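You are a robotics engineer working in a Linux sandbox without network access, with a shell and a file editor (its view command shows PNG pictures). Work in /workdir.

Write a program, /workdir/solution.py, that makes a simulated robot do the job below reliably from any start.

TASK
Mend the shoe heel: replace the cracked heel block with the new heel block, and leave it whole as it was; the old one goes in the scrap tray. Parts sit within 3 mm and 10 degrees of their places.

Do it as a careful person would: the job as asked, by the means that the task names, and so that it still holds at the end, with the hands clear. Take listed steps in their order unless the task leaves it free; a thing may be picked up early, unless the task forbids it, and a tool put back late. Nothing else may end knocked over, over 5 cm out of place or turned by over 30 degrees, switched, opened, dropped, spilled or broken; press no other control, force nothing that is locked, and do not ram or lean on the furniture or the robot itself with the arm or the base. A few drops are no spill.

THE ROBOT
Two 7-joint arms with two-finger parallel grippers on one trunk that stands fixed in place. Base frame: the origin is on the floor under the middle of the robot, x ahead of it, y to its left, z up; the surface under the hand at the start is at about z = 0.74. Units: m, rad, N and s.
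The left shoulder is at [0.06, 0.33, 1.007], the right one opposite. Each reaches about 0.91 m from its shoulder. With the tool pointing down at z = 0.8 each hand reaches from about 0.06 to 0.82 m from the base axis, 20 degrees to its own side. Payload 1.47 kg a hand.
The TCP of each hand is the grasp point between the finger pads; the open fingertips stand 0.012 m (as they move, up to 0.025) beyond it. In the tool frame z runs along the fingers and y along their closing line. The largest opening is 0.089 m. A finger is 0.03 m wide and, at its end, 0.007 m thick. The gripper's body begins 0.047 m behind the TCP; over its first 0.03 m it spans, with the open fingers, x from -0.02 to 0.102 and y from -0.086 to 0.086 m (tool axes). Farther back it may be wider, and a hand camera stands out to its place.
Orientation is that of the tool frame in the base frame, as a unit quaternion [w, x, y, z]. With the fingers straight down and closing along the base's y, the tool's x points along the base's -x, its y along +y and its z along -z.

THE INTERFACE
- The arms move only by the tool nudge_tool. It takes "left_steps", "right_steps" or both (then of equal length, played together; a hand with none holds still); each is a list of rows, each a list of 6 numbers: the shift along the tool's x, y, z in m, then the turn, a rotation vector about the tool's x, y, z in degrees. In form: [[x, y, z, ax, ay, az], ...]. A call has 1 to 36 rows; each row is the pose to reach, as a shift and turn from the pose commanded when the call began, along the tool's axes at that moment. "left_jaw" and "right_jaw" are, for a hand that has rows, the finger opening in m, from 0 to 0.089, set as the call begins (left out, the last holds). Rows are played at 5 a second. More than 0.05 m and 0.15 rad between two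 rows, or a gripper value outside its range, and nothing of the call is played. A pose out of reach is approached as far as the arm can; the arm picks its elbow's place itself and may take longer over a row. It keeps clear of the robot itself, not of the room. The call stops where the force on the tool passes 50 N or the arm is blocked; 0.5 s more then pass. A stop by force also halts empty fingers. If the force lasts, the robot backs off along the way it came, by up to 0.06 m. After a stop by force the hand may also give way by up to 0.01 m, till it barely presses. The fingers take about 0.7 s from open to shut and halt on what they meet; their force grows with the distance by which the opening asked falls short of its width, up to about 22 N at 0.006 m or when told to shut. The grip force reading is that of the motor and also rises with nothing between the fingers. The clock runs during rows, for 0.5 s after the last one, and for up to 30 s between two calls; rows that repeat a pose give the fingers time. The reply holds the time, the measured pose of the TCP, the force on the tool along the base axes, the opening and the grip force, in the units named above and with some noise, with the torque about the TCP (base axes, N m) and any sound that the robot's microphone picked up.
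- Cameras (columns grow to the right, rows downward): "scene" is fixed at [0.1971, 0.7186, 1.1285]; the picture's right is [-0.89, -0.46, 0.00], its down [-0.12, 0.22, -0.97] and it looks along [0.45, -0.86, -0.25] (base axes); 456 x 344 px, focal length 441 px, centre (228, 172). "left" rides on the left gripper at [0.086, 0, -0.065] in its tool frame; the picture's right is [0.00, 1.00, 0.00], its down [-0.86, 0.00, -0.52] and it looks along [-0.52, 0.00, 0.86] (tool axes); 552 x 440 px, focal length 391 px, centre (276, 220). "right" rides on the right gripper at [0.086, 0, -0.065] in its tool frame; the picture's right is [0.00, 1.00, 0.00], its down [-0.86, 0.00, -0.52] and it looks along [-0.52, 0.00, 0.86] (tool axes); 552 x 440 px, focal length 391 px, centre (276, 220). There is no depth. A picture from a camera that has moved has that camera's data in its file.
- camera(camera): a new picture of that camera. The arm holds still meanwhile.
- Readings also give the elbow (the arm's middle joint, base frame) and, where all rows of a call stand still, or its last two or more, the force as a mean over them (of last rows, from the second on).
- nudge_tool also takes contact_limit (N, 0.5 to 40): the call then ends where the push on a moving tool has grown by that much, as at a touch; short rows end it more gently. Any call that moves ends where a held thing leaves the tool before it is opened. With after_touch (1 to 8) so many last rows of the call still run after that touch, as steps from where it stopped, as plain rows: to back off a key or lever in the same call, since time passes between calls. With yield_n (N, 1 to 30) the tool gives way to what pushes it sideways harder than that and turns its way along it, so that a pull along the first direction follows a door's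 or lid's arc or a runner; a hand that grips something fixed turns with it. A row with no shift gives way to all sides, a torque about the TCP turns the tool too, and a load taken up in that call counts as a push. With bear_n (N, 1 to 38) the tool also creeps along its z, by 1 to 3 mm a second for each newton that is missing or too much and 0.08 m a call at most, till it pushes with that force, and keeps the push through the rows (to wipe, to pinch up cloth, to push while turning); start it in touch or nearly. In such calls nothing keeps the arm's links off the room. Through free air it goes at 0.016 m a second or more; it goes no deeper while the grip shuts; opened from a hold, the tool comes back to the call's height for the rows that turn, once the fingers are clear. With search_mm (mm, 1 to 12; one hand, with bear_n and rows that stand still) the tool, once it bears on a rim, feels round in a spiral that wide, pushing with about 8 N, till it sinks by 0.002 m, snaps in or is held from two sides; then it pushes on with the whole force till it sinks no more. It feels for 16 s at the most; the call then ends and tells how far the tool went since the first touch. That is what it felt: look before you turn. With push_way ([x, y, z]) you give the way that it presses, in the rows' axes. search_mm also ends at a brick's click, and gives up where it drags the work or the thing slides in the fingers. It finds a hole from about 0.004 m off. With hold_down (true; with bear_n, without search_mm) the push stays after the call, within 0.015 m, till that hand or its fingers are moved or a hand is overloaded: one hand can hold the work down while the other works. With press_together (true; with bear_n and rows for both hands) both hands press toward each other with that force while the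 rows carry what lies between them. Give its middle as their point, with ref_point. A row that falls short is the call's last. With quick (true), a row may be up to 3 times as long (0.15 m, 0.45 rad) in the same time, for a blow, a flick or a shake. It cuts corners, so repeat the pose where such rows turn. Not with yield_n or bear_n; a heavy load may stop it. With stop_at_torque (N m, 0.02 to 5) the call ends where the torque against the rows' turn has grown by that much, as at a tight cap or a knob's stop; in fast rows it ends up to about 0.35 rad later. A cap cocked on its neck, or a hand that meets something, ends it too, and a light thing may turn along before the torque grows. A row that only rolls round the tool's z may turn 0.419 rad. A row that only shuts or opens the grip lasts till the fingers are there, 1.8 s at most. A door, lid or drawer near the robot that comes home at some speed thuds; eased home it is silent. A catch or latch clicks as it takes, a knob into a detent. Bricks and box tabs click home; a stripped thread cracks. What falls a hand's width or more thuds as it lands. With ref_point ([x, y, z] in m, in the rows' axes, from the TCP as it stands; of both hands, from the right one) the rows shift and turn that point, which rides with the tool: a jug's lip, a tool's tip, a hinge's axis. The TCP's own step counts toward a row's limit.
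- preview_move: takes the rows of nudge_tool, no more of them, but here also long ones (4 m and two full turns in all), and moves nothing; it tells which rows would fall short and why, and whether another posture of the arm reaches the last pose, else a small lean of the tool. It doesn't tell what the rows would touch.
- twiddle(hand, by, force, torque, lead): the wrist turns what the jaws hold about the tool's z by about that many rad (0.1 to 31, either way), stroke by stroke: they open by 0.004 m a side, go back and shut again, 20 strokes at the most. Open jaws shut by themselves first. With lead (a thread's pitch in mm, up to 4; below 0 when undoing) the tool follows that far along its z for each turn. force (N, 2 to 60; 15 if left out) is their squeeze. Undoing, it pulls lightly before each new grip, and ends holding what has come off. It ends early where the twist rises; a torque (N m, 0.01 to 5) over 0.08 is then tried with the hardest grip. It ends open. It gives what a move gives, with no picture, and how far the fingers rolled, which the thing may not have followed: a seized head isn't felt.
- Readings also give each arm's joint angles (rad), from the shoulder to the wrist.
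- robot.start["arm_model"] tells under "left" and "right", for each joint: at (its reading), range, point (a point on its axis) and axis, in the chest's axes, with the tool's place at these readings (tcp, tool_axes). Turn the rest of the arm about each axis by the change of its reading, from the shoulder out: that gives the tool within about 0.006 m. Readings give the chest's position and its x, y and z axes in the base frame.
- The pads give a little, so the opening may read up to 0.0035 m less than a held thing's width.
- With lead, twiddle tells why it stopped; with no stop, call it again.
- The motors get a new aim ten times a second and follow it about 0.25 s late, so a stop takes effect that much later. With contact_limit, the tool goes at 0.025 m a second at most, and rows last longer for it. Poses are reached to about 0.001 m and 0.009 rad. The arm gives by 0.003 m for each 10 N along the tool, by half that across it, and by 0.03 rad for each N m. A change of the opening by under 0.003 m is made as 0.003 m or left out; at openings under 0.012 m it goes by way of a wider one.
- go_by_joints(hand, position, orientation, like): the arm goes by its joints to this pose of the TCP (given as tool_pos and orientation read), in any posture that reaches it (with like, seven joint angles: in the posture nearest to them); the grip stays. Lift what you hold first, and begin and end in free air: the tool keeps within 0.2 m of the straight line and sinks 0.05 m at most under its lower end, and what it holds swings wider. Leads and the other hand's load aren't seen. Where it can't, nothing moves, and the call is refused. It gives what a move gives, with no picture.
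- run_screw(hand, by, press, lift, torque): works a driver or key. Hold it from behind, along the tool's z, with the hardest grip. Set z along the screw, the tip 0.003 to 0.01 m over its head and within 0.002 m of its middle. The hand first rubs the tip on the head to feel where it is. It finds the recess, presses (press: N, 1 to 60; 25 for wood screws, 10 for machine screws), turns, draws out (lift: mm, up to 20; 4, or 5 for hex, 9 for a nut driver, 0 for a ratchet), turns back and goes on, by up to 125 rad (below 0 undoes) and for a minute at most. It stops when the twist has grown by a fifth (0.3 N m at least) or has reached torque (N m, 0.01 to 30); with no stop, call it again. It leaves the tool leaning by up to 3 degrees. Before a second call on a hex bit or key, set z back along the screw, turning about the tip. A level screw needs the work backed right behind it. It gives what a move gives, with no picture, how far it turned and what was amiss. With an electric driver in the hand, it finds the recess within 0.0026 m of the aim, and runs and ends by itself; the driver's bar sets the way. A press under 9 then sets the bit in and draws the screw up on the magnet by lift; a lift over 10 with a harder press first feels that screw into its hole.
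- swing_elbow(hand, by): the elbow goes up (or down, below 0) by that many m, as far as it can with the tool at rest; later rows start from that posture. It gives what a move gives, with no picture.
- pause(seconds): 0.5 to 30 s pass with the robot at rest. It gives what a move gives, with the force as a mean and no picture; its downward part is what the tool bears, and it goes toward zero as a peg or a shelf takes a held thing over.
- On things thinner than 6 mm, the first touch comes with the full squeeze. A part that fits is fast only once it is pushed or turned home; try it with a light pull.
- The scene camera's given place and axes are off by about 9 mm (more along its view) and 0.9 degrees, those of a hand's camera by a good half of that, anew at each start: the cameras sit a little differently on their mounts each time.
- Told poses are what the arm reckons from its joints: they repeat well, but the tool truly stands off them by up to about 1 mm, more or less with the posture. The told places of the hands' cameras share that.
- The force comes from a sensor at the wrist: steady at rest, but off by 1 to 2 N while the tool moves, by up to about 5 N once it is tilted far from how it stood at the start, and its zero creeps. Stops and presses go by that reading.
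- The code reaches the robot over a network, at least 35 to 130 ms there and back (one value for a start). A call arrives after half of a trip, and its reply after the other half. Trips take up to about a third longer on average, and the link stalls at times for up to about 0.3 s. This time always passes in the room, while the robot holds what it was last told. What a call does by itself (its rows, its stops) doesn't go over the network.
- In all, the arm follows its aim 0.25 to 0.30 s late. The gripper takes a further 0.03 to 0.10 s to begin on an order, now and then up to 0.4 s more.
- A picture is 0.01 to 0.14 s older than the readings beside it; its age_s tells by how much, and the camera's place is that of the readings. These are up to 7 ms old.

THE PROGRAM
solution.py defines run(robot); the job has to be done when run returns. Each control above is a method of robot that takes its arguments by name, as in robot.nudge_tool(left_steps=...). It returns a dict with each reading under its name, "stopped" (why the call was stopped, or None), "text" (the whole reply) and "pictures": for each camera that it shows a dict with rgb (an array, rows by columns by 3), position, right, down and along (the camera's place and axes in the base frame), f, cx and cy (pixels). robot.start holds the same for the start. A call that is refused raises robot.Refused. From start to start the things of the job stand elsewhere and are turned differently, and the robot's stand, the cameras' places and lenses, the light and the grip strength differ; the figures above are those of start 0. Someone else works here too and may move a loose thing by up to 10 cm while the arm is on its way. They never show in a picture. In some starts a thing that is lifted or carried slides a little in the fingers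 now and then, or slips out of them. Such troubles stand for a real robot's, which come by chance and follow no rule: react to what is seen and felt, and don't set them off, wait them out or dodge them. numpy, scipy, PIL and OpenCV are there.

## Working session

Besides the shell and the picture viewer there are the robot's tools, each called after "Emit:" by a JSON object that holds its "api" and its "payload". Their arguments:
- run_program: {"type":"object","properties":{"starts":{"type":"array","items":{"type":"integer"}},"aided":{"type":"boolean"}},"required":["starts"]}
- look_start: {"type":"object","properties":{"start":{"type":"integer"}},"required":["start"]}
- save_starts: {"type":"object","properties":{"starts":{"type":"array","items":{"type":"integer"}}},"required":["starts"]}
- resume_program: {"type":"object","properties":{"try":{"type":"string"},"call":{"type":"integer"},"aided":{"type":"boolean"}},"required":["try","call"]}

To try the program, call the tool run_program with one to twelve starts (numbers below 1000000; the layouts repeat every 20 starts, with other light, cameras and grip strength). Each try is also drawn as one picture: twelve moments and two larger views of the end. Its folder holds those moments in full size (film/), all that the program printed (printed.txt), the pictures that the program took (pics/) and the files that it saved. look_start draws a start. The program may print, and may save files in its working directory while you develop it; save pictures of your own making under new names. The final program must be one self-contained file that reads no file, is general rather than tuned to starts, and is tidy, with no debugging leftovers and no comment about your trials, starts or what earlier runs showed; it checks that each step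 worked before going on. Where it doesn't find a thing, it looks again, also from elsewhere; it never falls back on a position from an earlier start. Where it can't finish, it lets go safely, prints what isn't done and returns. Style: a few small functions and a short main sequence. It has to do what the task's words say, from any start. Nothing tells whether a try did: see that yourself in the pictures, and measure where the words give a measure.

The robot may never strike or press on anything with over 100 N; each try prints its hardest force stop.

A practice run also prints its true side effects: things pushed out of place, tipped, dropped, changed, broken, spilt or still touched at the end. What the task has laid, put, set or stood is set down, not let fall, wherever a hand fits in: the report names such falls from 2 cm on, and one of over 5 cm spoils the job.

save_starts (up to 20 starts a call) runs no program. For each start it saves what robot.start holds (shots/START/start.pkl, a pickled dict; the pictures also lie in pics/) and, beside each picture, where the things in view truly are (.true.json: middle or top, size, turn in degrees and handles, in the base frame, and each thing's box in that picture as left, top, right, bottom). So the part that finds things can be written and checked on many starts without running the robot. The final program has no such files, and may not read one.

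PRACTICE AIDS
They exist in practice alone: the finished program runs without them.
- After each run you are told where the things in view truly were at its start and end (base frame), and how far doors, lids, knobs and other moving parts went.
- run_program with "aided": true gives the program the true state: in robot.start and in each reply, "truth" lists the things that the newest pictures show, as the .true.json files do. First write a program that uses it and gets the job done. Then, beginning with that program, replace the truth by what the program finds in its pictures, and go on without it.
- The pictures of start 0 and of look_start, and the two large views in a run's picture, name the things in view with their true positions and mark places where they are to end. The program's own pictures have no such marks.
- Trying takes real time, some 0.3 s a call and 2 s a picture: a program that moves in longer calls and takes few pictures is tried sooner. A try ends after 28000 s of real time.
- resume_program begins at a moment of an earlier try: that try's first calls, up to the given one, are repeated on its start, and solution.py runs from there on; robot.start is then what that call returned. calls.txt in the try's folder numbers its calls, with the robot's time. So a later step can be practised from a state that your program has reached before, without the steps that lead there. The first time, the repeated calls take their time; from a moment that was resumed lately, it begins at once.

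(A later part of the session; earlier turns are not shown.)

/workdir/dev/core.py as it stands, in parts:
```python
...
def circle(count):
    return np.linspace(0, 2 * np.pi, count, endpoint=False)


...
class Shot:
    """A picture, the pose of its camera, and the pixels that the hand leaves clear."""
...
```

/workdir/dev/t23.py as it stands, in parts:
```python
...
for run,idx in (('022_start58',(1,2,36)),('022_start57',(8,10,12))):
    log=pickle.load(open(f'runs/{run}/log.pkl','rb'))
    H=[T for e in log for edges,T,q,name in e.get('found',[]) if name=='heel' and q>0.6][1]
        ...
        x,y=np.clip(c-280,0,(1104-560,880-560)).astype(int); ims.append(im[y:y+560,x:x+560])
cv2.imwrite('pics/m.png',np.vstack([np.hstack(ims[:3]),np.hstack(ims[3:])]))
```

```bash
cd /workdir && for s in 63 64 65 66 67 68 69 77; do echo == $s; grep -E "CRAMP|pull_clear|PRINT" runs/023_start$s/log.txt | cut -c1-150; done; echo; awk '/CRAMP new/{f=1} f' runs/023_start69/log.txt | cut -c1-230 | head -62; awk '/CRAMP new/{f=1} f' runs/023_start63/log.txt | cut -c1-230 | head -22
```

```text
== 63
 140.4 c81  CRAMP new heel block toe
 149.8 c87  PRINT Trying again: the fingers didn't get down round the new heel block.
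 154.3 c91  >> pull_clear new heel block (0.6505 -0.1431 0.7638) y-73.7 t0.0
 326.8 c182 CRAMP rubber heel tip edge
 366.5 c202 PRINT The heel is mended.
== 64
 152.5 c83  CRAMP new heel block edge
 257.1 c135 CRAMP heel band edge
 329.4 c171 CRAMP rubber heel tip edge
 366.6 c191 PRINT The heel is mended.
== 65
 143.4 c82  CRAMP new heel block side
 216.8 c123 CRAMP heel band toe
 313.7 c171 CRAMP rubber heel tip edge
 348.4 c191 PRINT The heel is mended.
== 66
 146.9 c83  CRAMP new heel block toe
 310.9 c184 PRINT The heel is mended.
== 67
 142.9 c81  CRAMP new heel block toe
 154.1 c85  >> pull_clear new heel block (0.4467 -0.1761 0.7644) y146.7 t0.0
 233.6 c123 PRINT Trying again: the heel band slipped out of the fingers.
 251.8 c136 PRINT Trying again: the heel band slipped out of the fingers.
 328.9 c177 CRAMP rubber heel tip edge
 358.8 c195 PRINT The heel is mended.
== 68
  65.1 c36  PRINT Trying again: the heel band slipped out of the fingers.
 107.7 c59  CRAMP heel band side
 174.8 c98  >> pull_clear new heel block (0.5577 -0.1707 0.7642) y-109.6 t0.0
 239.8 c125 CRAMP new heel block edge
 355.2 c181 CRAMP rubber heel tip side
 362.8 c187 >> pull_clear rubber heel tip (0.4956 -0.1058 0.7573) y-128.3 t0.0
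 413.7 c213 PRINT The heel is mended.
== 69
 148.4 c82  CRAMP new heel block edge
 191.4 c96  PRINT Trying again: the new heel block didn't slide onto the post.
 338.5 c186 PRINT The heel is mended.
== 77
 149.3 c82  CRAMP new heel block edge
 225.6 c118 CRAMP heel band edge
 231.4 c120 >> pull_clear heel band (0.6482 -0.3937 0.7444) y43.9 t0.0
 322.3 c164 CRAMP rubber heel tip toe
 357.1 c184 PRINT The heel is mended.

 148.4 c82  CRAMP new heel block edge
 148.4 c82  >> pick new heel block
 153.6 c83      r 23 {'right_jaw': 0.06} [0.5195, -0.3799, 0.8366] F [-0.2, 0.0, 0.0] w 0.0604 j7 -25 E [0.1591, -0.3418, 1.2871]  
 153.6 c83  LOOK #22 right (0.5195 -0.3799 0.8366) y18.9 t0.3
 153.6 c84    match new heel block red 22 q 0.92 moved 6.9 (0.5252 -0.3823 0.7526) y178.6 t0.0 ERR 0.2 0.7 0.6 yaw -0.4 (true tilt 0) 0.2s
 156.7 c85      r 11 {'right_jaw': 0.06} [0.5235, -0.382, 0.8335] F [-0.1, 0.0, 0.2] w 0.0604 j7 -5 E [0.1642, -0.3421, 1.286]  
 156.7 c85  >> straddle new heel block (0.5232 -0.3822 0.7738) y-1.4 t0.0
 156.7 c85  >> feel (0.5232 -0.3822 0.7738) y-1.4 t0.0
 159.9 c86      r 13 {'contact_limit': 4} [0.5231, -0.3824, 0.7736] F [0.0, 0.0, 0.3] w 0.0604 j7 -4 E [0.2, -0.3531, 1.2689]  
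 159.9 c86  << left -0.2 mm
 159.9 c86  LOOK #23 right (0.5231 -0.3824 0.7736) y-1.3 t0.2
 159.9 c87    match new heel block red 23 q 0.86 moved 0.7 (0.5253 -0.3827 0.7530) y179.0 t0.0 ERR 0.3 0.3 1.0 yaw 0.0 (true tilt 0) 0.1s
 162.5 c88      r 5 {'right_jaw': 0.0} [0.5236, -0.3828, 0.7753] F [-0.5, -0.6, 4.1] w 0.0444 j7 -4 E [0.1992, -0.3531, 1.2691]  
 162.5 c88  LOOK #24 right (0.5236 -0.3828 0.7753) y-1.5 t0.3
 162.5 c89    hold new heel block q 0.00 at [ 1.6  0.  22.3] change [ 0. -0.  0.] [ 0.  0. -0.] bias [-0.1  0.4  0.1] ERR 0.3 0.2 1.0 yaw -0.5 (true tilt 0)
 164.4 c90      r 6  [0.5228, -0.3824, 0.804] F [-0.3, -0.2, -0.5] w 0.0444 j7 -4 E [0.1812, -0.3489, 1.278]  
 164.4 c90  >> mount
 169.3 c91      r 21  [0.5391, -0.0342, 0.9598] F [-0.1, -0.4, -0.2] w 0.0444 j7 -65 E [0.1979, -0.2819, 1.2669]  
 169.3 c91  LOOK #25 right (0.5391 -0.0342 0.9598) y102.5 t0.1
 169.3 c92    hold new heel block q 0.87 at [ 1.6  0.1 22.4] change [ 0.   0.1 -0.1] [-0.1 -0.1  0.1] bias [-0.1  0.4  0.1] ERR -1.1 1.4 0.4 yaw -0.4 (true tilt 0)
 169.3 c92    match heel brown 25 q 0.66 moved 2.4 (0.5305 -0.0007 0.0010) y-77.4 t0.1 ERR -1.5 3.3 1.0 yaw -0.4 (true tilt 0) 0.1s
 171.0 c93      r 4  [0.5313, -0.0041, 0.938] F [-0.2, -0.2, 0.1] w 0.0444 j7 -61 E [0.2069, -0.2731, 1.259]  
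 172.4 c94      r 4  [0.5315, -0.0042, 0.931] F [0.0, -0.2, -0.1] w 0.0444 j7 -61 E [0.2101, -0.272, 1.2571]  
 172.4 c94  >> feel (0.5313 -0.0038 0.8868) y102.5 t0.4
 174.2 c95      r 25 {'contact_limit': 7} [0.5319, -0.0037, 0.9271] F [0.2, 0.0, 0.8] w 0.0444 j7 -61 E [0.2121, -0.2711, 1.256] stopped in row 6 (right hand): the force on the tool changed by as much as was asked; the  
 174.2 c95  << left 40.3 mm
 191.4 c96      r 3 {'bear_n': 8, 'search_mm': 3} [0.5322, -0.0002, 0.9263] F [-2.7, -0.3, 7.8] w 0.0444 j7 -60 E [0.2119, -0.27, 1.2561]  ['the right tool went since the first touch: [-0.0001, 0.0034, -0.0008]']
 191.4 c96  PRINT Trying again: the new heel block didn't slide onto the post.
 191.4 c96  >> recover new heel block
 193.1 c97      r 5  [0.5327, -0.0027, 0.9705] F [0.1, -0.3, -0.4] w 0.0444 j7 -62 E [0.205, -0.2719, 1.2601]  
 193.1 c97  >> park
 193.1 c97  >> set_down (0.5073 -0.3013 0.7645) y-77.4 t0.0
 198.0 c98      r 18  [0.509, -0.3031, 0.8376] F [-0.2, -0.1, -0.4] w 0.0444 j7 -98 E [0.1489, -0.3318, 1.2911]  
 198.0 c98  LOOK #26 right (0.5090 -0.3031 0.8376) y102.5 t0.3
 198.0 c99    hold new heel block q 0.86 at [ 8.2  0.  23.3] change [-6.6 -0.1 -0.9] [ 0.1 -1.  -0. ] bias [-0.1  0.4  0.1] ERR 0.3 1.0 0.4 yaw 0.5 (true tilt 1)
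 198.0 c99  >> feel (0.5092 -0.3098 0.7936) y102.6 t1.3
 200.8 c100     r 10 {'contact_limit': 4} [0.5094, -0.3097, 0.7936] F [0.1, -0.2, -0.2] w 0.0444 j7 -99 E [0.1788, -0.338, 1.2801]  
 200.8 c100 << left 0.0 mm
 200.8 c100 >> feel (0.5092 -0.3098 0.7876) y102.6 t1.3
 202.3 c101     r 9 {'contact_limit': 3} [0.5098, -0.3097, 0.7884] F [-0.1, -0.3, 0.6] w 0.0444 j7 -99 E [0.1829, -0.3382, 1.2781] stopped in row 5 (right hand): the force on the tool changed by as much as was asked; the  
 202.3 c101 << left 0.8 mm
 204.0 c102     r 4 {'right_jaw': 0.0514} [0.5098, -0.3097, 0.7884] F [-0.1, -0.4, 0.4] w 0.0517 j7 -99 E [0.1829, -0.3382, 1.2781]  
 205.6 c103     r 5  [0.5099, -0.3107, 0.8388] F [-0.1, -0.1, -0.1] w 0.0517 j7 -100 E [0.1511, -0.3341, 1.29]  
 205.6 c103 >> pick new heel block
 206.9 c104     r 3 {'right_jaw': 0.06} [0.5083, -0.3037, 0.8444] F [-0.2, -0.3, 0.0] w 0.0597 j7 -98 E [0.1461, -0.3319, 1.292]  
 206.9 c104 LOOK #27 right (0.5083 -0.3037 0.8444) y103.2 t0.3
 206.9 c105   match new heel block red 27 q 0.92 moved 0.4 (0.5077 -0.3012 0.7649) y-77.0 t0.3 ERR -0.3 0.8 0.9 yaw -0.0 (true tilt 0) 0.1s
 208.4 c106     r 3 {'right_jaw': 0.06} [0.5088, -0.3023, 0.8433] F [-0.1, -0.4, 0.1] w 0.0597 j7 -98 E [0.147, -0.3311, 1.2921]  
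 208.4 c106 >> straddle new heel block (0.5082 -0.3031 0.7838) y103.0 t0.3
 208.4 c106 >> feel (0.5082 -0.3031 0.7838) y103.0 t0.3
 211.6 c107     r 13 {'contact_limit': 4} [0.508, -0.3028, 0.7837] F [0.0, -0.4, 0.1] w 0.0597 j7 -96 E [0.1851, -0.3361, 1.2769]  
 211.6 c107 << left -0.1 mm
 211.6 c107 LOOK #28 right (0.5080 -0.3028 0.7837) y103.2 t0.4
 211.6 c108   match new heel block red 28 q 0.88 moved 0.1 (0.5078 -0.3011 0.7648) y-77.2 t0.3 ERR -0.2 0.9 0.8 yaw -0.2 (true tilt 0) 0.1s
 213.8 c109     r 5 {'right_jaw': 0.0} [0.5082, -0.3028, 0.784] F [0.0, -0.4, 0.2] w 0.0444 j7 -96 E [0.1838, -0.336, 1.2769]  
 213.8 c109 LOOK #29 right (0.5082 -0.3028 0.7840) y103.2 t0.4
 213.8 c110   hold new heel block q 0.00 at [ 1.9  0.  19.1] change [0. 0. 0.] [ 0. -0.  0.] bias [-0.1  0.   0.1] ERR -0.2 0.9 0.8 yaw 0.2 (true tilt 0)
 215.7 c111     r 6  [0.5084, -0.3033, 0.8139] F [0.0, -0.3, -0.3] w 0.0444 j7 -97 E [0.165, -0.3339, 1.286]  
 215.7 c111 >> mount
 219.6 c112     r 16  [0.5385, -0.0336, 0.9581] F [-0.2, -0.1, -0.2] w 0.0444 j7 -65 E [0.198, -0.282, 1.2668]  
 219.6 c112 LOOK #30 right (0.5385 -0.0336 0.9581) y102.5 t0.2
 219.6 c113   hold new heel block q 0.86 at [ 1.9  0.  19.1] change [-0.1  0.   0.1] [-0.  0. -0.] bias [-0.1  0.   0.1] ERR 0.1 0.3 0.0 yaw 0.5 (true tilt 0)
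 140.4 c81  CRAMP new heel block toe
 140.4 c81  >> pick new heel block
 142.7 c82      r 8 {'right_jaw': 0.06} [0.6456, -0.1125, 0.9337] F [0.1, -0.2, 0.0] w 0.0598 j7 120 E [0.257, -0.2831, 1.225]  
 142.7 c82  LOOK #22 right (0.6456 -0.1125 0.9337) y-95.1 t0.2
 142.7 c83    match new heel block red 22 q 0.86 moved 35.2 (0.6520 -0.1427 0.7639) y-74.0 t7.8 ERR 2.0 0.3 -0.1 yaw 0.0 (true tilt 0) 0.9s
 146.2 c84      r 9 {'right_jaw': 0.06} [0.6432, -0.1502, 0.8416] F [-0.1, 0.0, 0.2] w 0.0598 j7 96 E [0.2521, -0.3081, 1.2329]  
 146.2 c84  LOOK #23 right (0.6432 -0.1502 0.8416) y-73.8 t7.7
 146.2 c85    match new heel block red 23 q 0.89 moved 3.6 (0.6505 -0.1433 0.7638) y-73.7 t0.0 ERR 0.5 -0.3 -0.2 yaw 0.3 (true tilt 0) 0.1s
 147.6 c86      r 3 {'right_jaw': 0.06} [0.6511, -0.145, 0.8426] F [0.0, -0.2, 0.1] w 0.0598 j7 98 E [0.2739, -0.2951, 1.211]  
 147.6 c86  >> straddle new heel block (0.6510 -0.1453 0.7827) y-73.7 t0.0
 147.6 c86  >> feel (0.6510 -0.1453 0.7827) y-73.7 t0.0
 149.8 c87      r 13 {'contact_limit': 4} [0.652, -0.1455, 0.812] F [0.3, -0.2, 0.1] w 0.0598 j7 98 E [0.2841, -0.2961, 1.2001] stopped in row 8 (right hand): the force on the tool changed by as much as was asked; the  
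 149.8 c87  << left 29.3 mm
 149.8 c87  PRINT Trying again: the fingers didn't get down round the new heel block.
 149.8 c87  >> recover new heel block
 151.5 c88      r 4 {'right_jaw': 0.0668} [0.651, -0.1459, 0.812] F [-0.3, 0.0, 0.1] w 0.067 j7 98 E [0.2829, -0.2971, 1.201]  
 153.1 c89      r 5  [0.6511, -0.1462, 0.8623] F [0.1, 0.0, -0.1] w 0.067 j7 98 E [0.27, -0.2981, 1.216]  
 153.1 c89  >> pick new heel block
 154.3 c90      r 3 {'right_jaw': 0.06} [0.6508, -0.1447, 0.8425] F [0.1, -0.2, -0.1] w 0.0598 j7 98 E [0.2749, -0.296, 1.2112]  
 154.3 c90  LOOK #24 right (0.6508 -0.1447 0.8425) y-73.9 t0.2
 154.3 c91    match new heel block red 24 q 0.89 moved 0.3 (0.6505 -0.1431 0.7638) y-73.7 t0.0 ERR 0.5 -0.1 -0.2 yaw 0.3 (true tilt 0) 0.1s
 154.3 c91  >> pull_clear new heel block (0.6505 -0.1431 0.7638) y-73.7 t0.0
```

```bash
cd /workdir && grep -E "match heel (brown|grey|gold|black|red)" runs/023_start69/log.txt | cut -c1-170; cat > dev/t24.py <<'EOF'
import sys,pickle; sys.path.insert(0,'dev')
from core import *
ims=[]
for run,i in eval(sys.argv[1]):
    log=pickle.load(open(f'runs/{run}/log.pkl','rb')); e=log[i]; sh=Shot(e['pic'],e['tool']@e['mount'])
    edges,T,q,name=[f for f in e['found'] if f[3]=='heel'][0]
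    px,_,_,seen=sh.edges(edges,T); c=np.clip(px.mean(0).astype(int),90,(460,350))
    crop=cv2.resize(e['pic']['rgb'][c[1]-90:c[1]+90,c[0]-90:c[0]+90,::-1],None,fx=3,fy=3,interpolation=cv2.INTER_CUBIC); raw=crop.copy()
    for p in px[seen]: cv2.circle(crop,tuple(int(v) for v in ((p-c+90.5)*3).round()),1,(255,255,0),-1)
    ims.append(np.vstack([raw,crop]))
cv2.imwrite('pics/m.png',np.hstack(ims))
EOF
python3 dev/t24.py "[('023_start69',25),('023_start69',30)]"; grep -hE "match heel brown" runs/01[3-8]*/log.txt runs/02*/log.txt | awk '{for(i=1;i<=NF;i++) if($i=="ERR"){e=sqrt($(i+1)^2+$(i+2)^2); n++; if(e>2.2) print}} END{print n}' | cut -c1-170
```

```text
  23.9 c15    match heel black 3 q 0.76 moved 3.3 (0.5321 -0.0038 0.0008) y-77.4 t0.0 ERR 0.1 0.2 0.8 yaw -0.4 (true tilt 0) 0.1s
  28.8 c18    match heel black 4 q 0.62 moved 1.0 (0.5324 -0.0041 0.0017) y-77.4 t0.0 ERR 0.4 -0.1 1.7 yaw -0.4 (true tilt 0) 0.1s
  51.3 c30    match heel gold 7 q 0.94 moved 0.8 (0.5320 -0.0038 0.0011) y-77.5 t0.0 ERR 0.0 0.2 1.1 yaw -0.5 (true tilt 0) 0.2s
  56.0 c33    match heel gold 8 q 0.85 moved 1.5 (0.5319 -0.0025 0.0005) y-77.3 t0.1 ERR -0.1 1.5 0.5 yaw -0.3 (true tilt 0) 0.2s
  79.1 c44    match heel grey 11 q 0.93 moved 0.3 (0.5318 -0.0028 0.0006) y-77.3 t0.1 ERR -0.2 1.2 0.6 yaw -0.3 (true tilt 0) 0.2s
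  84.2 c47    match heel grey 12 q 0.82 moved 0.5 (0.5322 -0.0024 0.0007) y-77.4 t0.1 ERR 0.2 1.6 0.7 yaw -0.4 (true tilt 0) 0.2s
 169.3 c92    match heel brown 25 q 0.66 moved 2.4 (0.5305 -0.0007 0.0010) y-77.4 t0.1 ERR -1.5 3.3 1.0 yaw -0.4 (true tilt 0) 0.1s
 219.6 c113   match heel brown 30 q 0.70 moved 0.4 (0.5305 -0.0011 0.0010) y-77.4 t0.1 ERR -1.5 2.9 1.0 yaw -0.4 (true tilt 0) 0.1s
 232.8 c120   match heel brown 31 q 0.51 moved 1.0 (0.5303 -0.0019 0.0005) y-77.4 t0.1 ERR -1.7 2.1 0.5 yaw -0.4 (true tilt 0) 0.1s
 232.8 c120   match heel red 31 q 0.87 moved 1.6 (0.5311 -0.0023 0.0003) y-77.5 t0.0 ERR -0.9 1.7 0.3 yaw -0.5 (true tilt 0) 0.2s
 276.8 c146   match heel red 39 q 0.76 moved 1.9 (0.5314 -0.0027 0.0012) y-77.5 t0.1 ERR -0.6 1.3 1.2 yaw -0.5 (true tilt 0) 0.1s
 287.4 c153   match heel red 40 q 0.39 moved 0.4 (0.5315 -0.0031 0.0013) y-77.3 t0.1 ERR -0.5 0.9 1.3 yaw -0.3 (true tilt 0) 0.0s
 287.4 c153   match heel gold 40 q 0.89 moved 1.3 (0.5322 -0.0031 0.0003) y-77.2 t0.0 ERR 0.2 0.9 0.3 yaw -0.2 (true tilt 0) 0.2s
 325.0 c178   match heel gold 48 q 0.92 moved 1.5 (0.5324 -0.0027 0.0001) y-77.2 t0.0 ERR 0.4 1.3 0.1 yaw -0.2 (true tilt 0) 0.2s
 338.5 c186   match heel gold 49 q 0.22 moved 1.3 (0.5334 -0.0018 0.0001) y-78.0 t0.0 ERR 1.4 2.2 0.1 yaw -1.0 (true tilt 0) 0.0s
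 338.5 c186   match heel black 49 q 0.74 moved 0.8 (0.5323 -0.0027 0.0009) y-77.2 t0.1 ERR 0.3 1.3 0.9 yaw -0.2 (true tilt 0) 0.1s
 172.2 c98    match heel brown 30 q 0.39 moved 0.7 (0.5149 0.1316 0.0000) y-75.2 t0.2 ERR 0.9 2.6 0.0 yaw -0.2 (true tilt 0) 0.0s
 144.2 c70    match heel brown 21 q 0.74 moved 0.8 (0.5340 -0.1196 0.0002) y-88.9 t0.1 ERR -2.0 1.4 0.2 yaw -0.9 (true tilt 0) 0.2s
 158.0 c77    match heel brown 22 q 0.48 moved 0.4 (0.5339 -0.1200 0.0000) y-88.9 t0.1 ERR -2.1 1.0 0.0 yaw -0.9 (true tilt 0) 0.1s
 177.9 c103   match heel brown 29 q 0.89 moved 1.4 (0.6290 0.1019 0.0003) y-89.4 t0.1 ERR -1.0 -2.1 0.3 yaw -0.4 (true tilt 0) 0.1s
 176.6 c105   match heel brown 31 q 0.67 moved 0.9 (0.5308 -0.0004 0.0004) y-77.4 t0.2 ERR -1.2 3.6 0.4 yaw -0.4 (true tilt 0) 0.1s
 190.4 c112   match heel brown 32 q 0.48 moved 1.2 (0.5312 -0.0014 0.0000) y-77.4 t0.2 ERR -0.8 2.6 0.0 yaw -0.4 (true tilt 0) 0.1s
 181.2 c98    match heel brown 27 q 0.85 moved 1.9 (0.6080 0.0845 0.0003) y-108.9 t0.1 ERR -2.0 -1.5 0.3 yaw -0.9 (true tilt 0) 0.1s
 149.4 c88    match heel brown 25 q 0.83 moved 3.1 (0.6377 0.0088 0.0003) y-49.7 t0.1 ERR 0.7 -3.2 0.3 yaw -0.7 (true tilt 0) 0.1s
 162.5 c95    match heel brown 26 q 0.38 moved 1.1 (0.6374 0.0098 -0.0001) y-49.7 t0.1 ERR 0.4 -2.2 -0.1 yaw -0.7 (true tilt 0) 0.0s
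 194.8 c107   match heel brown 27 q 0.61 moved 1.0 (0.5172 0.1289 0.0004) y-74.7 t0.1 ERR 2.2 -0.1 0.4 yaw 0.3 (true tilt 0) 0.1s
 159.2 c92    match heel brown 27 q 0.66 moved 1.1 (0.5339 0.0614 -0.0004) y-104.7 t0.1 ERR 1.9 1.4 -0.4 yaw 0.3 (true tilt 0) 0.1s
 161.1 c94    match heel brown 28 q 0.74 moved 0.5 (0.5341 0.0610 -0.0005) y-104.6 t0.1 ERR 2.1 1.0 -0.5 yaw 0.4 (true tilt 0) 0.1s
 225.4 c125   match heel brown 32 q 0.89 moved 1.2 (0.6275 0.1017 0.0003) y-89.8 t0.2 ERR -1.5 -2.3 0.3 yaw -0.8 (true tilt 0) 0.1s
 238.7 c132   match heel brown 33 q 0.47 moved 0.4 (0.6272 0.1018 0.0004) y-89.8 t0.2 ERR -1.8 -2.2 0.4 yaw -0.8 (true tilt 0) 0.0s
 169.0 c97    match heel brown 26 q 0.86 moved 0.8 (0.5307 0.1203 0.0005) y-115.3 t0.1 ERR -2.3 -1.7 0.5 yaw -0.3 (true tilt 0) 0.1s
 181.8 c104   match heel brown 27 q 0.46 moved 0.4 (0.5309 0.1201 0.0006) y-115.3 t0.1 ERR -2.1 -1.9 0.6 yaw -0.3 (true tilt 0) 0.0s
 198.0 c112   match heel brown 30 q 0.84 moved 2.0 (0.6316 0.1117 0.0005) y-84.9 t0.1 ERR -0.4 -2.3 0.5 yaw 0.1 (true tilt 0) 0.1s
 212.1 c120   match heel brown 31 q 0.46 moved 0.4 (0.6313 0.1116 0.0006) y-84.9 t0.1 ERR -1.7 -2.4 0.6 yaw 0.1 (true tilt 0) 0.0s
 169.3 c92    match heel brown 25 q 0.66 moved 2.4 (0.5305 -0.0007 0.0010) y-77.4 t0.1 ERR -1.5 3.3 1.0 yaw -0.4 (true tilt 0) 0.1s
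 219.6 c113   match heel brown 30 q 0.70 moved 0.4 (0.5305 -0.0011 0.0010) y-77.4 t0.1 ERR -1.5 2.9 1.0 yaw -0.4 (true tilt 0) 0.1s
 232.8 c120   match heel brown 31 q 0.51 moved 1.0 (0.5303 -0.0019 0.0005) y-77.4 t0.1 ERR -1.7 2.1 0.5 yaw -0.4 (true tilt 0) 0.1s
91
```

View /workdir/pics/m.png

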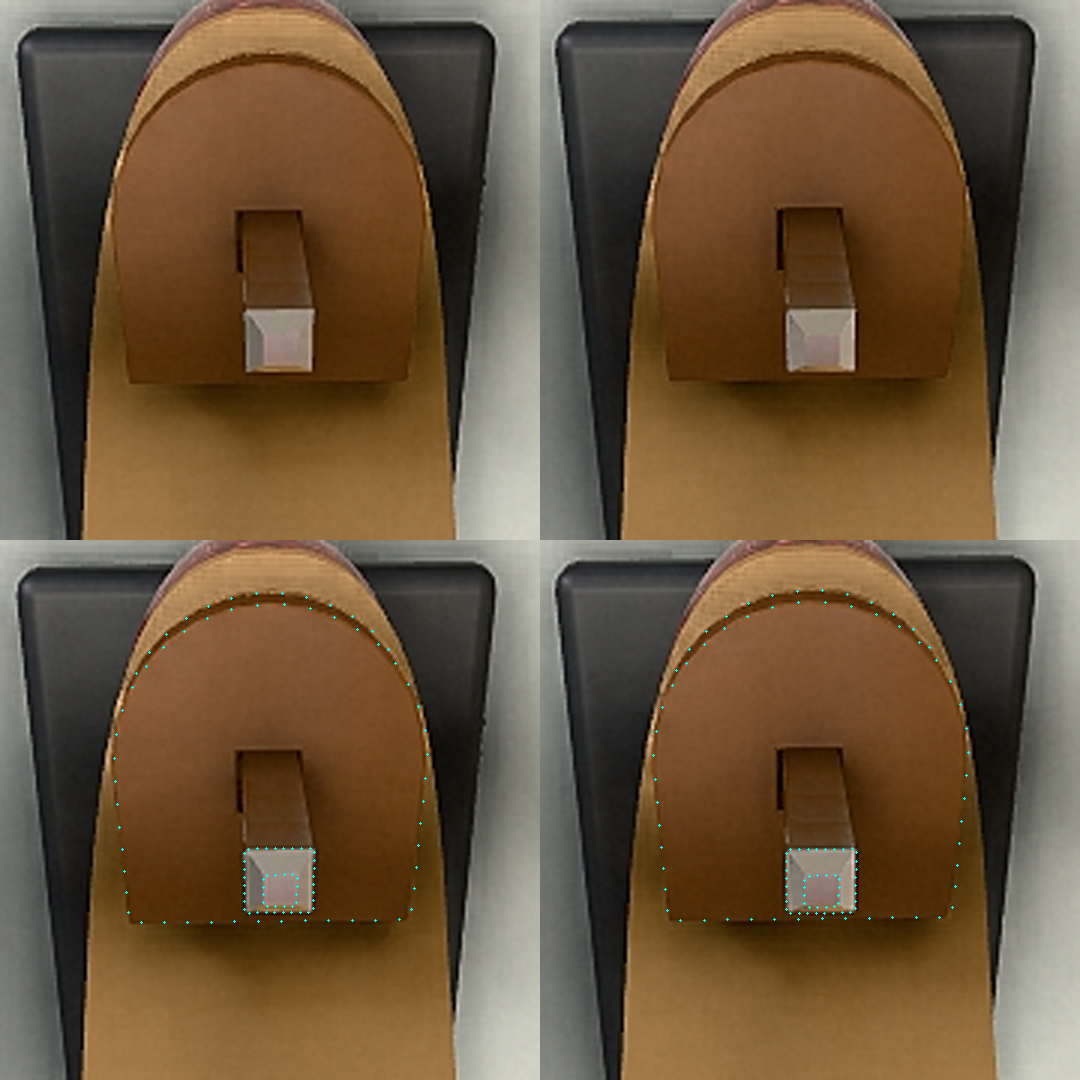

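```bash
cd /workdir && cat dev/build.sh && wc -l dev/p*.py && cat dev/p1_vision.py
```

```text
#!/bin/bash
cd /workdir
cat dev/p1_vision.py dev/p2_hand.py dev/p3_job.py > dev/core.py
if [ "$1" = final ]; then cp dev/core.py solution.py; else cat dev/core.py dev/dbg.py > solution.py; fi
if [ "$1" = drop ] || [ "$1" = cramp ]; then cat dev/$1.py >> solution.py; echo "SEED = ${2:-0}" >> solution.py; fi
python3 -c "import solution" && wc -l solution.py
  279 dev/p1_old.py
  396 dev/p1_vision.py
  152 dev/p2_hand.py
  497 dev/p3_job.py
 1324 total
"""Mend the shoe heel: take off the tip, the band and the cracked block, then stack the new block, the band and the tip.

Things are found by fitting their outlines to the pictures of the hand cameras. Poses are 4x4 matrices in the base frame.
"""
from collections import namedtuple
from contextlib import suppress
from itertools import chain

import cv2
import numpy as np
from numpy.linalg import inv, norm
from scipy.ndimage import maximum_filter1d
from scipy.spatial.transform import Rotation

UP = np.array([0, 0, 1.0])
TABLE, BOARD, BOARD_SIZE = 0.740, 0.752, np.array([0.24, 0.62])
TRAY_SIZE, TRAY_FLOOR = np.array([0.11, 0.09, 0.025]), 0.004
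HOLE, TAPER, POST_X, POST_TOP, SOLE = 0.009, 0.0007, 0.0009, 0.8905, 0.893
WIDE, OPEN, REACH = 0.089, 0.060, 0.73
CARRY_HEIGHT, CLEAR_HEIGHT, FOLD_HEIGHT = 0.82, 0.95, 1.02
LIKELY, SURE = 0.32, 0.5
SLIGHT, STEEP = 0.35, 0.7
GRIP_LIKING = (0, -0.05, -0.5, -0.5)

# Boxes to keep clear of, as middle and size: the leaflet from the board, the rest from the floor under the heel.
LEAFLET = (0.26, 0.15, 0.87), (0.22, 0.54, 0.27)
SHOE = [((0.07, 0, 0.752), (0.174, 0.098, 0.024)), ((0.01, 0, 0.80), (0.08, 0.06, 0.09)),
        ((0.125, 0, 0.824), (0.146, 0.084, 0.144))]
HEEL = (0, 0, 0.87), (0.05, 0.05, 0.052)

# seat: height of the part's middle on the heel; grip: height of the fingertips over its underside.
Part = namedtuple("Part", "name colour size seat grip")
LIFT = Part("heel lift", "brown", (0.0474, 0.0456, 0.008), 0.8470, None)
OLD = Part("cracked heel block", "grey", (0.0466, 0.0442, 0.025), 0.8635, 0.012)
NEW = Part("new heel block", "red", (0.0466, 0.0442, 0.025), 0.8635, 0.008)
BAND = Part("heel band", "gold", (0.0445, 0.0423, 0.009), 0.8805, 0.0017)
TIP = Part("rubber heel tip", "black", (0.0428, 0.0409, 0.011), 0.8905, 0.002)

# Ranges of brightness (as a share of the picture's bright parts), of red / green and of green / blue. Red glares pink.
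COLOURS = {"black": [((0.01, 0.3), (0.85, 1.6), (0.8, 2.2))],
           "grey": [((0.22, 0.8), (0.9, 1.25), (0.9, 1.55)), ((0.16, 0.4), (0.9, 1.32), (0.9, 2.1))],
           "brown": [((0.12, 0.65), (1.3, 2.3), (1.3, 60))],
           "gold": [((0.2, 3.0), (1.0, 1.55), (1.18, 60))],
           "red": [((0.08, 1.2), (2.2, 60), (0.5, 3.0)), ((0.4, 3.0), (1.3, 2.2), (0.8, 1.1))],
           "green": [((0.1, 1.1), (0.1, 0.8), (1.0, 3.0))],
           "pale": [((0.5, 3.0), (0.85, 1.07), (0.85, 1.17))],
           "wood": [((0.65, 3.0), (1.08, 1.4), (1.18, 1.7))]}

# How far a fit may shift along x, y, z and turn about them.
UNTURNED = (0.01, 0.01, 0.0005, 0.002, 0.002, 0.004)
RESTING = (0.01, 0.01, 0.0005, 0.002, 0.002, 0.3)
LEANING = (0.01, 0.01, 0.001, 0.02, 0.02, 0.3)
FREE = (0.01, 0.01, 0.006, 0.15, 0.15, 0.3)

# Where a hand looks over the bench from, and its heading in degrees.
OVERVIEWS = [("right", (0.33, -0.20, 1.15), 160), ("left", (0.33, 0.20, 1.15), -160), ("left", (0.35, 0, 1.15), 180),
             ("left", (0.55, 0.15, 1.10), -90), ("left", (0.52, 0.15, 1.10), 90),
             ("right", (0.55, -0.15, 1.10), 90), ("right", (0.52, -0.15, 1.10), -90)]


class Mishap(Exception):
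    """A step went wrong in a way that another attempt may mend."""


class Stuck(Exception):
    """The job can't go on."""


# ---------------------------------------------------------------- poses

def pose(xyz=(0, 0, 0), turn=(0, 0, 0)):
    """A pose, or a stack of them, from a place and a rotation vector."""
    xyz, turn = np.broadcast_arrays(np.asarray(xyz, float), np.asarray(turn, float))
    T = np.zeros(xyz.shape[:-1] + (4, 4))
    T[..., :3, :3] = Rotation.from_rotvec(turn.reshape(-1, 3).copy()).as_matrix().reshape(xyz.shape + (3,))
    T[..., :3, 3], T[..., 3, 3] = xyz, 1
    return T


def level(xyz, yaw):
    return pose(xyz, np.multiply.outer(yaw, UP))


def flipped(T):
    return T @ pose(turn=(np.pi, 0, 0))


def downward(xyz, yaw):
    return flipped(level(xyz, yaw))


def raised(T, dz):
    return pose(UP * dz) @ T


def offset(A, B):
    """Shift and rotation vector that lead from A to B, in A's axes."""
    D = inv(A) @ B
    return np.r_[D[:3, 3], Rotation.from_matrix(D[:3, :3]).as_rotvec()]


def turned(T, vectors):
    return vectors @ np.swapaxes(T[..., :3, :3], -1, -2)


def placed(T, points):
    return turned(T, points) + T[..., None, :3, 3]


def heading(T):
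    return np.arctan2(T[..., 1, 0], T[..., 0, 0])


def apart(A, B):
    """How far the rim of a small thing moves between two poses."""
    return norm(placed(A, 0.025 * np.eye(3)) - placed(B, 0.025 * np.eye(3)), axis=-1).max(-1)


def wrap(angle):
    return (angle + np.pi) % (2 * np.pi) - np.pi


def unit(v):
    return v / (norm(v, axis=-1, keepdims=True) + 1e-12)


def ramp(value, low, high):
    return np.clip((value - low) / (high - low), 0, 1)


def grid(*axes):
    return np.stack(np.meshgrid(*axes, indexing="ij"), -1).reshape(-1, len(axes))


def span(half, step):
    return step * np.arange(-round(half / step), round(half / step) + 1)


def circle(count):
    return np.linspace(0, 2 * np.pi, count, endpoint=False)


# ---------------------------------------------------------------- shapes

# An edge sample is four vectors: point, direction, and the normals of the two faces that meet there.
# face: points that show the colour; stances: the poses in which the thing can rest on a plane; lean: how far off them.
Shape = namedtuple("Shape", "name edges face colour stances size lean", defaults=[None, 0])


def segment(start, end, face, other, count):
    points = np.linspace(start, end, 2 * count + 1)[1::2]
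    return np.stack(np.broadcast_arrays(points, unit(np.subtract(end, start)), face, other), 1)


def rectangle(length, width, z, face, count):
    ends = np.array([(1, 1, 0), (-1, 1, 0), (-1, -1, 0), (1, -1, 0)]) * (length / 2, width / 2, 0) + UP * z
    sides = zip(np.roll(ends, 1, 0), ends)
    return np.concatenate([segment(a, b, face, unit(np.cross(b - a, UP)), count) for a, b in sides])


def rim(part, z, face):
    """The D-shaped outline of a part at height z; x points to its flat front."""
    front, side = part.size[0] / 2, part.size[1] / 2
    knee, corner = side - front, side - TAPER
    angle = np.linspace(0, np.pi, 41)[1::2]
    out = np.c_[-np.sin(angle), np.cos(angle), 0 * angle]
    arc = np.stack(np.broadcast_arrays(out * side + (knee, 0, z), np.cross(out, UP), out, face), 1)
    flanks = [segment((knee, s * side, z), (front, s * corner, z), (0, s, 0), face, 7) for s in (1, -1)]
    return np.concatenate([arc, segment((front, -corner, z), (front, corner, z), (1, 0, 0), face, 12), *flanks])


def post_square(size, z, face, count=4):
    """The outline of the post, or of the hole for it, which shows only along with its face."""
    edges = rectangle(size, size, z, face, count)
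    edges[:, 0, 0] += POST_X
    edges[:, 3] = face
    return edges


def patch(half_length, half_width, z):
    return np.delete(grid((-1, 0, 1), (-1, 0, 1), [1]), 4, 0) * (half_length, half_width, z)


def stances(part):
    """How a part can rest on a plane: flat and, if it is thick, on a flank or on its front."""
    front, side, top = np.divide(part.size, 2)
    on_front = pose(UP * front, (np.pi / 2, 0, 0)) @ pose(turn=-np.pi / 2 * UP)
    return [pose(UP * top)] + [pose(UP * side, (np.pi / 2, 0, 0)), on_front] * int(top > 0.01)


def part_shape(part, fallen=False):
    """A loose part about its middle; it lies flat unless it has fallen. The tip shows no hole."""
    front, side, top = np.divide(part.size, 2)
    edges = [rim(part, top, UP), rim(part, 0.0005 - top, -UP)]
    for s in (1, -1):
        corner = np.array([front, s * (side - TAPER), 0])
        edges.append(segment(corner - UP * top, corner + UP * top, (1, 0, 0), (0, s, 0), int(top / 0.003)))
        edges += [post_square(HOLE, s * top, s * UP)] * (part is not TIP)
    rests, lean = (stances(part), STEEP) if fallen else (stances(part)[:1], SLIGHT)
    return Shape(part.name, np.concatenate(edges), patch(0.012, 0.012, top), part.colour, rests, part.size, lean)


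def heel_shape(stack):
    """The parts on the post, in a frame on the floor under the heel."""
    top, z = stack[-1], stack[-1].seat + stack[-1].size[2] / 2
    edges = [rim(top, z, UP)] + [rim(part, part.seat - part.size[2] / 2, -UP) for part in stack[-2:]]
    if top is not TIP:
        edges += [post_square(0.004, POST_TOP, UP), post_square(0.0083, POST_TOP - 0.0028, UP, 8)]
    return Shape("heel", np.concatenate(edges), patch(0.012, 0.012, z), top.colour, [pose(-UP * BOARD)])


TRAY = Shape("scrap tray", np.concatenate([rectangle(*TRAY_SIZE[:2], s * TRAY_SIZE[2] / 2, s * UP, 14) for s in (1, -1)]),
             patch(0.035, 0.025, 0), "green", [pose(UP * TRAY_SIZE[2] / 2)], TRAY_SIZE)


def finger_reach(opening):
    """How far the fingertips stand beyond the TCP at this opening."""
    return np.sqrt(0.055 ** 2 - (opening / 2 - 0.00894) ** 2) - 0.03004


def hand_points(opening):
    """Points on the wedge-shaped fingers, the gripper's body and the camera, in the tool frame."""
    outline = np.array([(0, 0), (7, 0), (10.5, 5), (14, 10), (17, 15), (20, 21), (30, 40), (42, 58), (42, 90)]) / 1000
    fingers = [(x, s * (opening / 2 + out), finger_reach(opening) - back)
               for x in (-0.016, 0, 0.016) for s in (1, -1) for out, back in outline]
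    body = grid((-0.05, 0.05), (-0.045, 0, 0.045), [-0.07])
    return np.r_[fingers, body, grid((0.07, 0.102), (-0.02, 0.02), [-0.047])]


def finger_edges():
    """The outline of the wide open fingers as their own camera sees it, in the tool frame."""
    lines = np.array([[(10, 44.6, 22.05), (-10, 44.6, 21.85)], [(-13.7, 44.6, 18), (-13.8, 44.6, 0)],
                      [(16.7, 46.4, 20.83), (16.7, 49.9, 20.83)], [(16.7, 51.36, 19), (16.7, 51.37, 10)],
                      [(8.7, 58.33, 2), (8.7, 58.4, -14)]]) / 1000 - UP * 0.012
    return np.concatenate([segment(*line * (1, s, 1), -UP, -UP, 8) for line in lines for s in (1, -1)])


def grips(part, T=np.eye(4)):
    """Tool poses in the frame of a part at T: twice across its flanks and twice along it, or else across its faces."""
    stance = max(stances(part), key=lambda stance: stance[2, :3] @ T[2, :3])
    _, width, height = abs(stance[:3, :3]) @ part.size
    z = max(part.grip, height - 0.017) + finger_reach(width)
    yaws = (0, 180, 90, -90) if stance[2, 2] > 0.5 else (0, 180, 0, 180)
    return inv(stance) @ downward([(0.002, 0, z)] * 2 + [(0, 0, z)] * 2, np.radians(yaws))


# ---------------------------------------------------------------- pictures

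class Shot:
    """A picture, the pose of its camera, and the pixels that the hand leaves clear."""

    def __init__(self, picture, camera):
        self.camera, self.f = camera, picture["f"]
        self.centre = np.array([picture["cx"], picture["cy"]]) - 0.5
        rgb = picture["rgb"].astype(np.float32) / 255
        self.lab = cv2.cvtColor(cv2.GaussianBlur(rgb, (0, 0), 0.6), cv2.COLOR_RGB2Lab)
        r, g, b = cv2.split(cv2.GaussianBlur(rgb, (0, 0), 1.5) + 0.02)
        self.tone = np.log(np.dstack([(r + g + b) / np.percentile(r + g + b, 80), r / g, g / b])).astype(np.float32)
        self.clear = np.ones(rgb.shape[:2], np.uint8)

    def project(self, points):
        local = (points - self.camera[:3, 3]) @ self.camera[:3, :3]
        return self.centre + self.f * local[..., :2] / np.maximum(local[..., 2:], 1e-3)

    def hide(self, points):
        cv2.fillConvexPoly(self.clear, cv2.convexHull(self.project(points).round().astype(np.int32)), 0)

    def edges(self, edges, T):
        """Pixels, image normals, pixels per metre and visibility of edge samples at pose(s) T."""
        points = placed(T, edges[:, 0])
        pixels = self.project(points)
        along = unit(self.project(points + 1e-4 * turned(T, edges[:, 1])) - pixels)
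        sight = self.camera[:3, 3] - points
        distance = norm(sight, axis=-1)
        facing = np.maximum(*[(turned(T, edges[:, k]) * sight).sum(-1) for k in (2, 3)]) / distance
        seen = (facing > 0.05) & (sample(self.clear, pixels) > 0)
        return pixels, along[..., ::-1] * (-1, 1), self.f / distance, seen

    def nearest_edges(self, pixels, normals, reach):
        """Offset along each normal to the best colour edge within reach, and that edge's strength."""
        steps = span(reach + 1, 0.5)
        line = pixels[:, None] + steps[:, None] * normals[:, None]
        sideways = np.reshape([-1.5, 0, 1.5], (3, 1, 1, 1)) * normals[:, None, ::-1] * (-1, 1)
        colours, clear = sample(self.lab, line + sideways).mean(0), sample(self.clear, line)
        slope, steps = norm(colours[:, 4:] - colours[:, :-4], axis=-1) * clear[:, 4:] * clear[:, :-4], steps[2:-2]
        best = (slope * np.exp(-0.5 * (steps / reach) ** 2)).argmax(1)
        peak = slope[np.arange(len(best)), best]
        weights = np.maximum(slope - 0.6 * peak[:, None], 0) * (abs(steps - steps[best, None]) <= 1.5)
        return weights @ steps / (weights.sum(1) + 1e-9), peak

    def likeness(self, colour, points):
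        """How much the picture shows the colour at these points, from 0 to 1, and which of them it shows at all."""
        pixels = self.project(points)
        tone, (low, high) = sample(self.tone, pixels)[..., None, :], np.moveaxis(np.log(COLOURS[colour]), -1, 0)
        within = ramp(np.minimum(tone - low, high - tone) / (0.3, 0.08, 0.1), -1, 0)
        return within.min(-1).max(-1), sample(self.clear, pixels)


def sample(image, pixels):
    """The image at any array of pixels; zero outside of it."""
    flat = pixels.reshape(-1, 2).astype(np.float32)
    rows = np.resize(flat, (len(flat) // 1024 + 1, 1024, 2))
    values = cv2.remap(image, rows, None, cv2.INTER_LINEAR).reshape((-1,) + image.shape[2:])
    return values[:len(flat)].reshape(pixels.shape[:-1] + image.shape[2:])


def tint(shots, colour, points):
    """The share of each group of points that shows the colour."""
    like, seen = np.concatenate([shot.likeness(colour, points) for shot in shots], -1)
    return (like * seen).sum(-1) / np.maximum(seen.sum(-1), 0.6 * points.shape[-2])


def coloured(shots, shape, T):
    """1 if a thing at T shows its own colour, 0 if it doesn't."""
    return ramp(tint(shots, shape.colour, placed(T, shape.face)), 0.1, 0.6)


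def contrast(shots, edges, poses, slack):
    """For each pose, how much the colour changes across its outline, give or take slack metres."""
    total, count = 0, 8
    for shot in shots:
        pixels, normals, scale, seen = shot.edges(edges[::2], poses)
        across = normals * (slack * scale)[..., None]
        change = norm(sample(shot.lab, pixels + across) - sample(shot.lab, pixels - across), axis=-1)
        total, count = total + (seen * change / (change + 15)).sum(-1), count + seen.sum(-1)
    return total / count


def fit(shots, edges, T, spread, reaches):
    """Pull a pose onto the pictures' edges. Returns it with the share of its visible outline that lies on one."""
    axes = np.kron(np.eye(2), T[:3, :3]) / np.reshape(spread, (6, 1))
    start, stiffness, nudges = T, axes.T @ axes, pose(*np.hsplit(1e-5 * np.eye(6), 2))
    for reach in reaches:
        found = []
        for shot in shots:
            pixels, normals, _, seen = shot.edges(edges, T)
            if seen.sum() >= 12:
                moved = shot.project(placed(T @ nudges, edges[seen, 0])) - pixels[seen]
                found.append(((moved * normals[seen]).sum(-1).T / 1e-5,
                              *shot.nearest_edges(pixels[seen], normals[seen], reach)))
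        if not found:
            return T, 0.0
        J, miss, strength = map(np.concatenate, zip(*found))
        step = np.zeros(6)
        for scale in (1, 0.4, 0.25):
            w = ramp(strength, 1, 14) / (1 + ((miss - J @ step) / (scale * reach)) ** 2) ** 2 / (0.4 * reach) ** 2
            step = np.linalg.solve(J.T * w @ J + stiffness, J.T * w @ miss - stiffness @ offset(start, T))
        T = T @ pose(step[:3], step[3:])
    return T, (ramp(strength, 3, 9) * ramp(abs(miss), 1.8, 0.8)).sum() / (len(miss) + 4)


def best_fit(shots, edges, poses, spread, slack, tries):
    """Rank rough poses, fit the most promising ones, and return the best with its share."""
    chunks = np.array_split(poses, len(poses) // 2000 + 1)
    scores, fits = np.concatenate([contrast(shots, edges, chunk, slack) for chunk in chunks]), []
    while len(fits) < tries and scores.max() >= 0:
        T = poses[scores.argmax()]
        distance = norm(placed(T, edges[:, 0]).mean(0) - shots[-1].camera[:3, 3])
        fits.append(fit(shots, edges, T, spread, np.geomspace(max(3, 1.5 * slack * shots[-1].f / distance), 2.5, 7)))
        scores[apart(poses, T) < 3 * slack] = -1
    return max(fits, key=lambda found: found[1])


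def search(shots, shape, planes, spread, slack, turns=24):
    """The best match for a shape that rests on one of these planes, any way round, and its quality from 0 to 1."""
    spins, found = level((0, 0, 0), circle(turns)), [(None, 0.0)]
    for stance, trust in zip(shape.stances, (1, 0.8, 0.8)):
        likely = planes[tint(shots, shape.colour, placed(planes @ stance, shape.face)) > 0.4]
        if len(likely):
            rough = [contrast(shots, shape.edges[::2], likely @ spin @ stance, 1.5 * slack) for spin in spins[::3]]
            poses = likely[np.argsort(-np.max(rough, 0))[:150], None] @ spins @ stance
            T, share = best_fit(shots, shape.edges, poses.reshape(-1, 4, 4), spread, slack, 6)
            found.append((T, trust * share * coloured(shots, shape, T)))
    return max(found, key=lambda match: match[1])


def better(match, other, margin):
    """The first of two matches, unless the other one beats it by a margin."""
    return other if other[1] > match[1] + margin else match


def find_board(shots):
    """The pale board on the wood, in a frame on the floor under its middle, and the quality of the match."""
    inside, outline, outside = [rectangle(*BOARD_SIZE + margin, BOARD, UP, 16) for margin in (-0.03, 0, 0.03)]
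    x, y, yaw = grid(0.56 + span(0.24, 0.012), span(0.36, 0.015), span(0.4, 0.05)).T
    poses = level(np.c_[x, y, 0 * x], yaw)
    scores = tint(shots, "pale", placed(poses, inside[::2, 0])) * tint(shots, "wood", placed(poses, outside[::2, 0]))
    return best_fit(shots, outline, poses[np.argsort(-scores)[:20]], RESTING, 0.01, 2)


def camera_mount(pictures, mount):
    """Correct a hand camera's pose in the tool frame from where the open fingers show in its pictures."""
    shots = [Shot(picture, np.eye(4)) for picture in pictures]
    shifts = pose(grid(span(0.016, 0.002), span(0.016, 0.002), span(0.016, 0.004)))
    tool, share = best_fit(shots, finger_edges(), shifts @ inv(mount), [0.01] * 6, 0.0012, 4)
    return inv(tool) if share > 0.6 else mount
```

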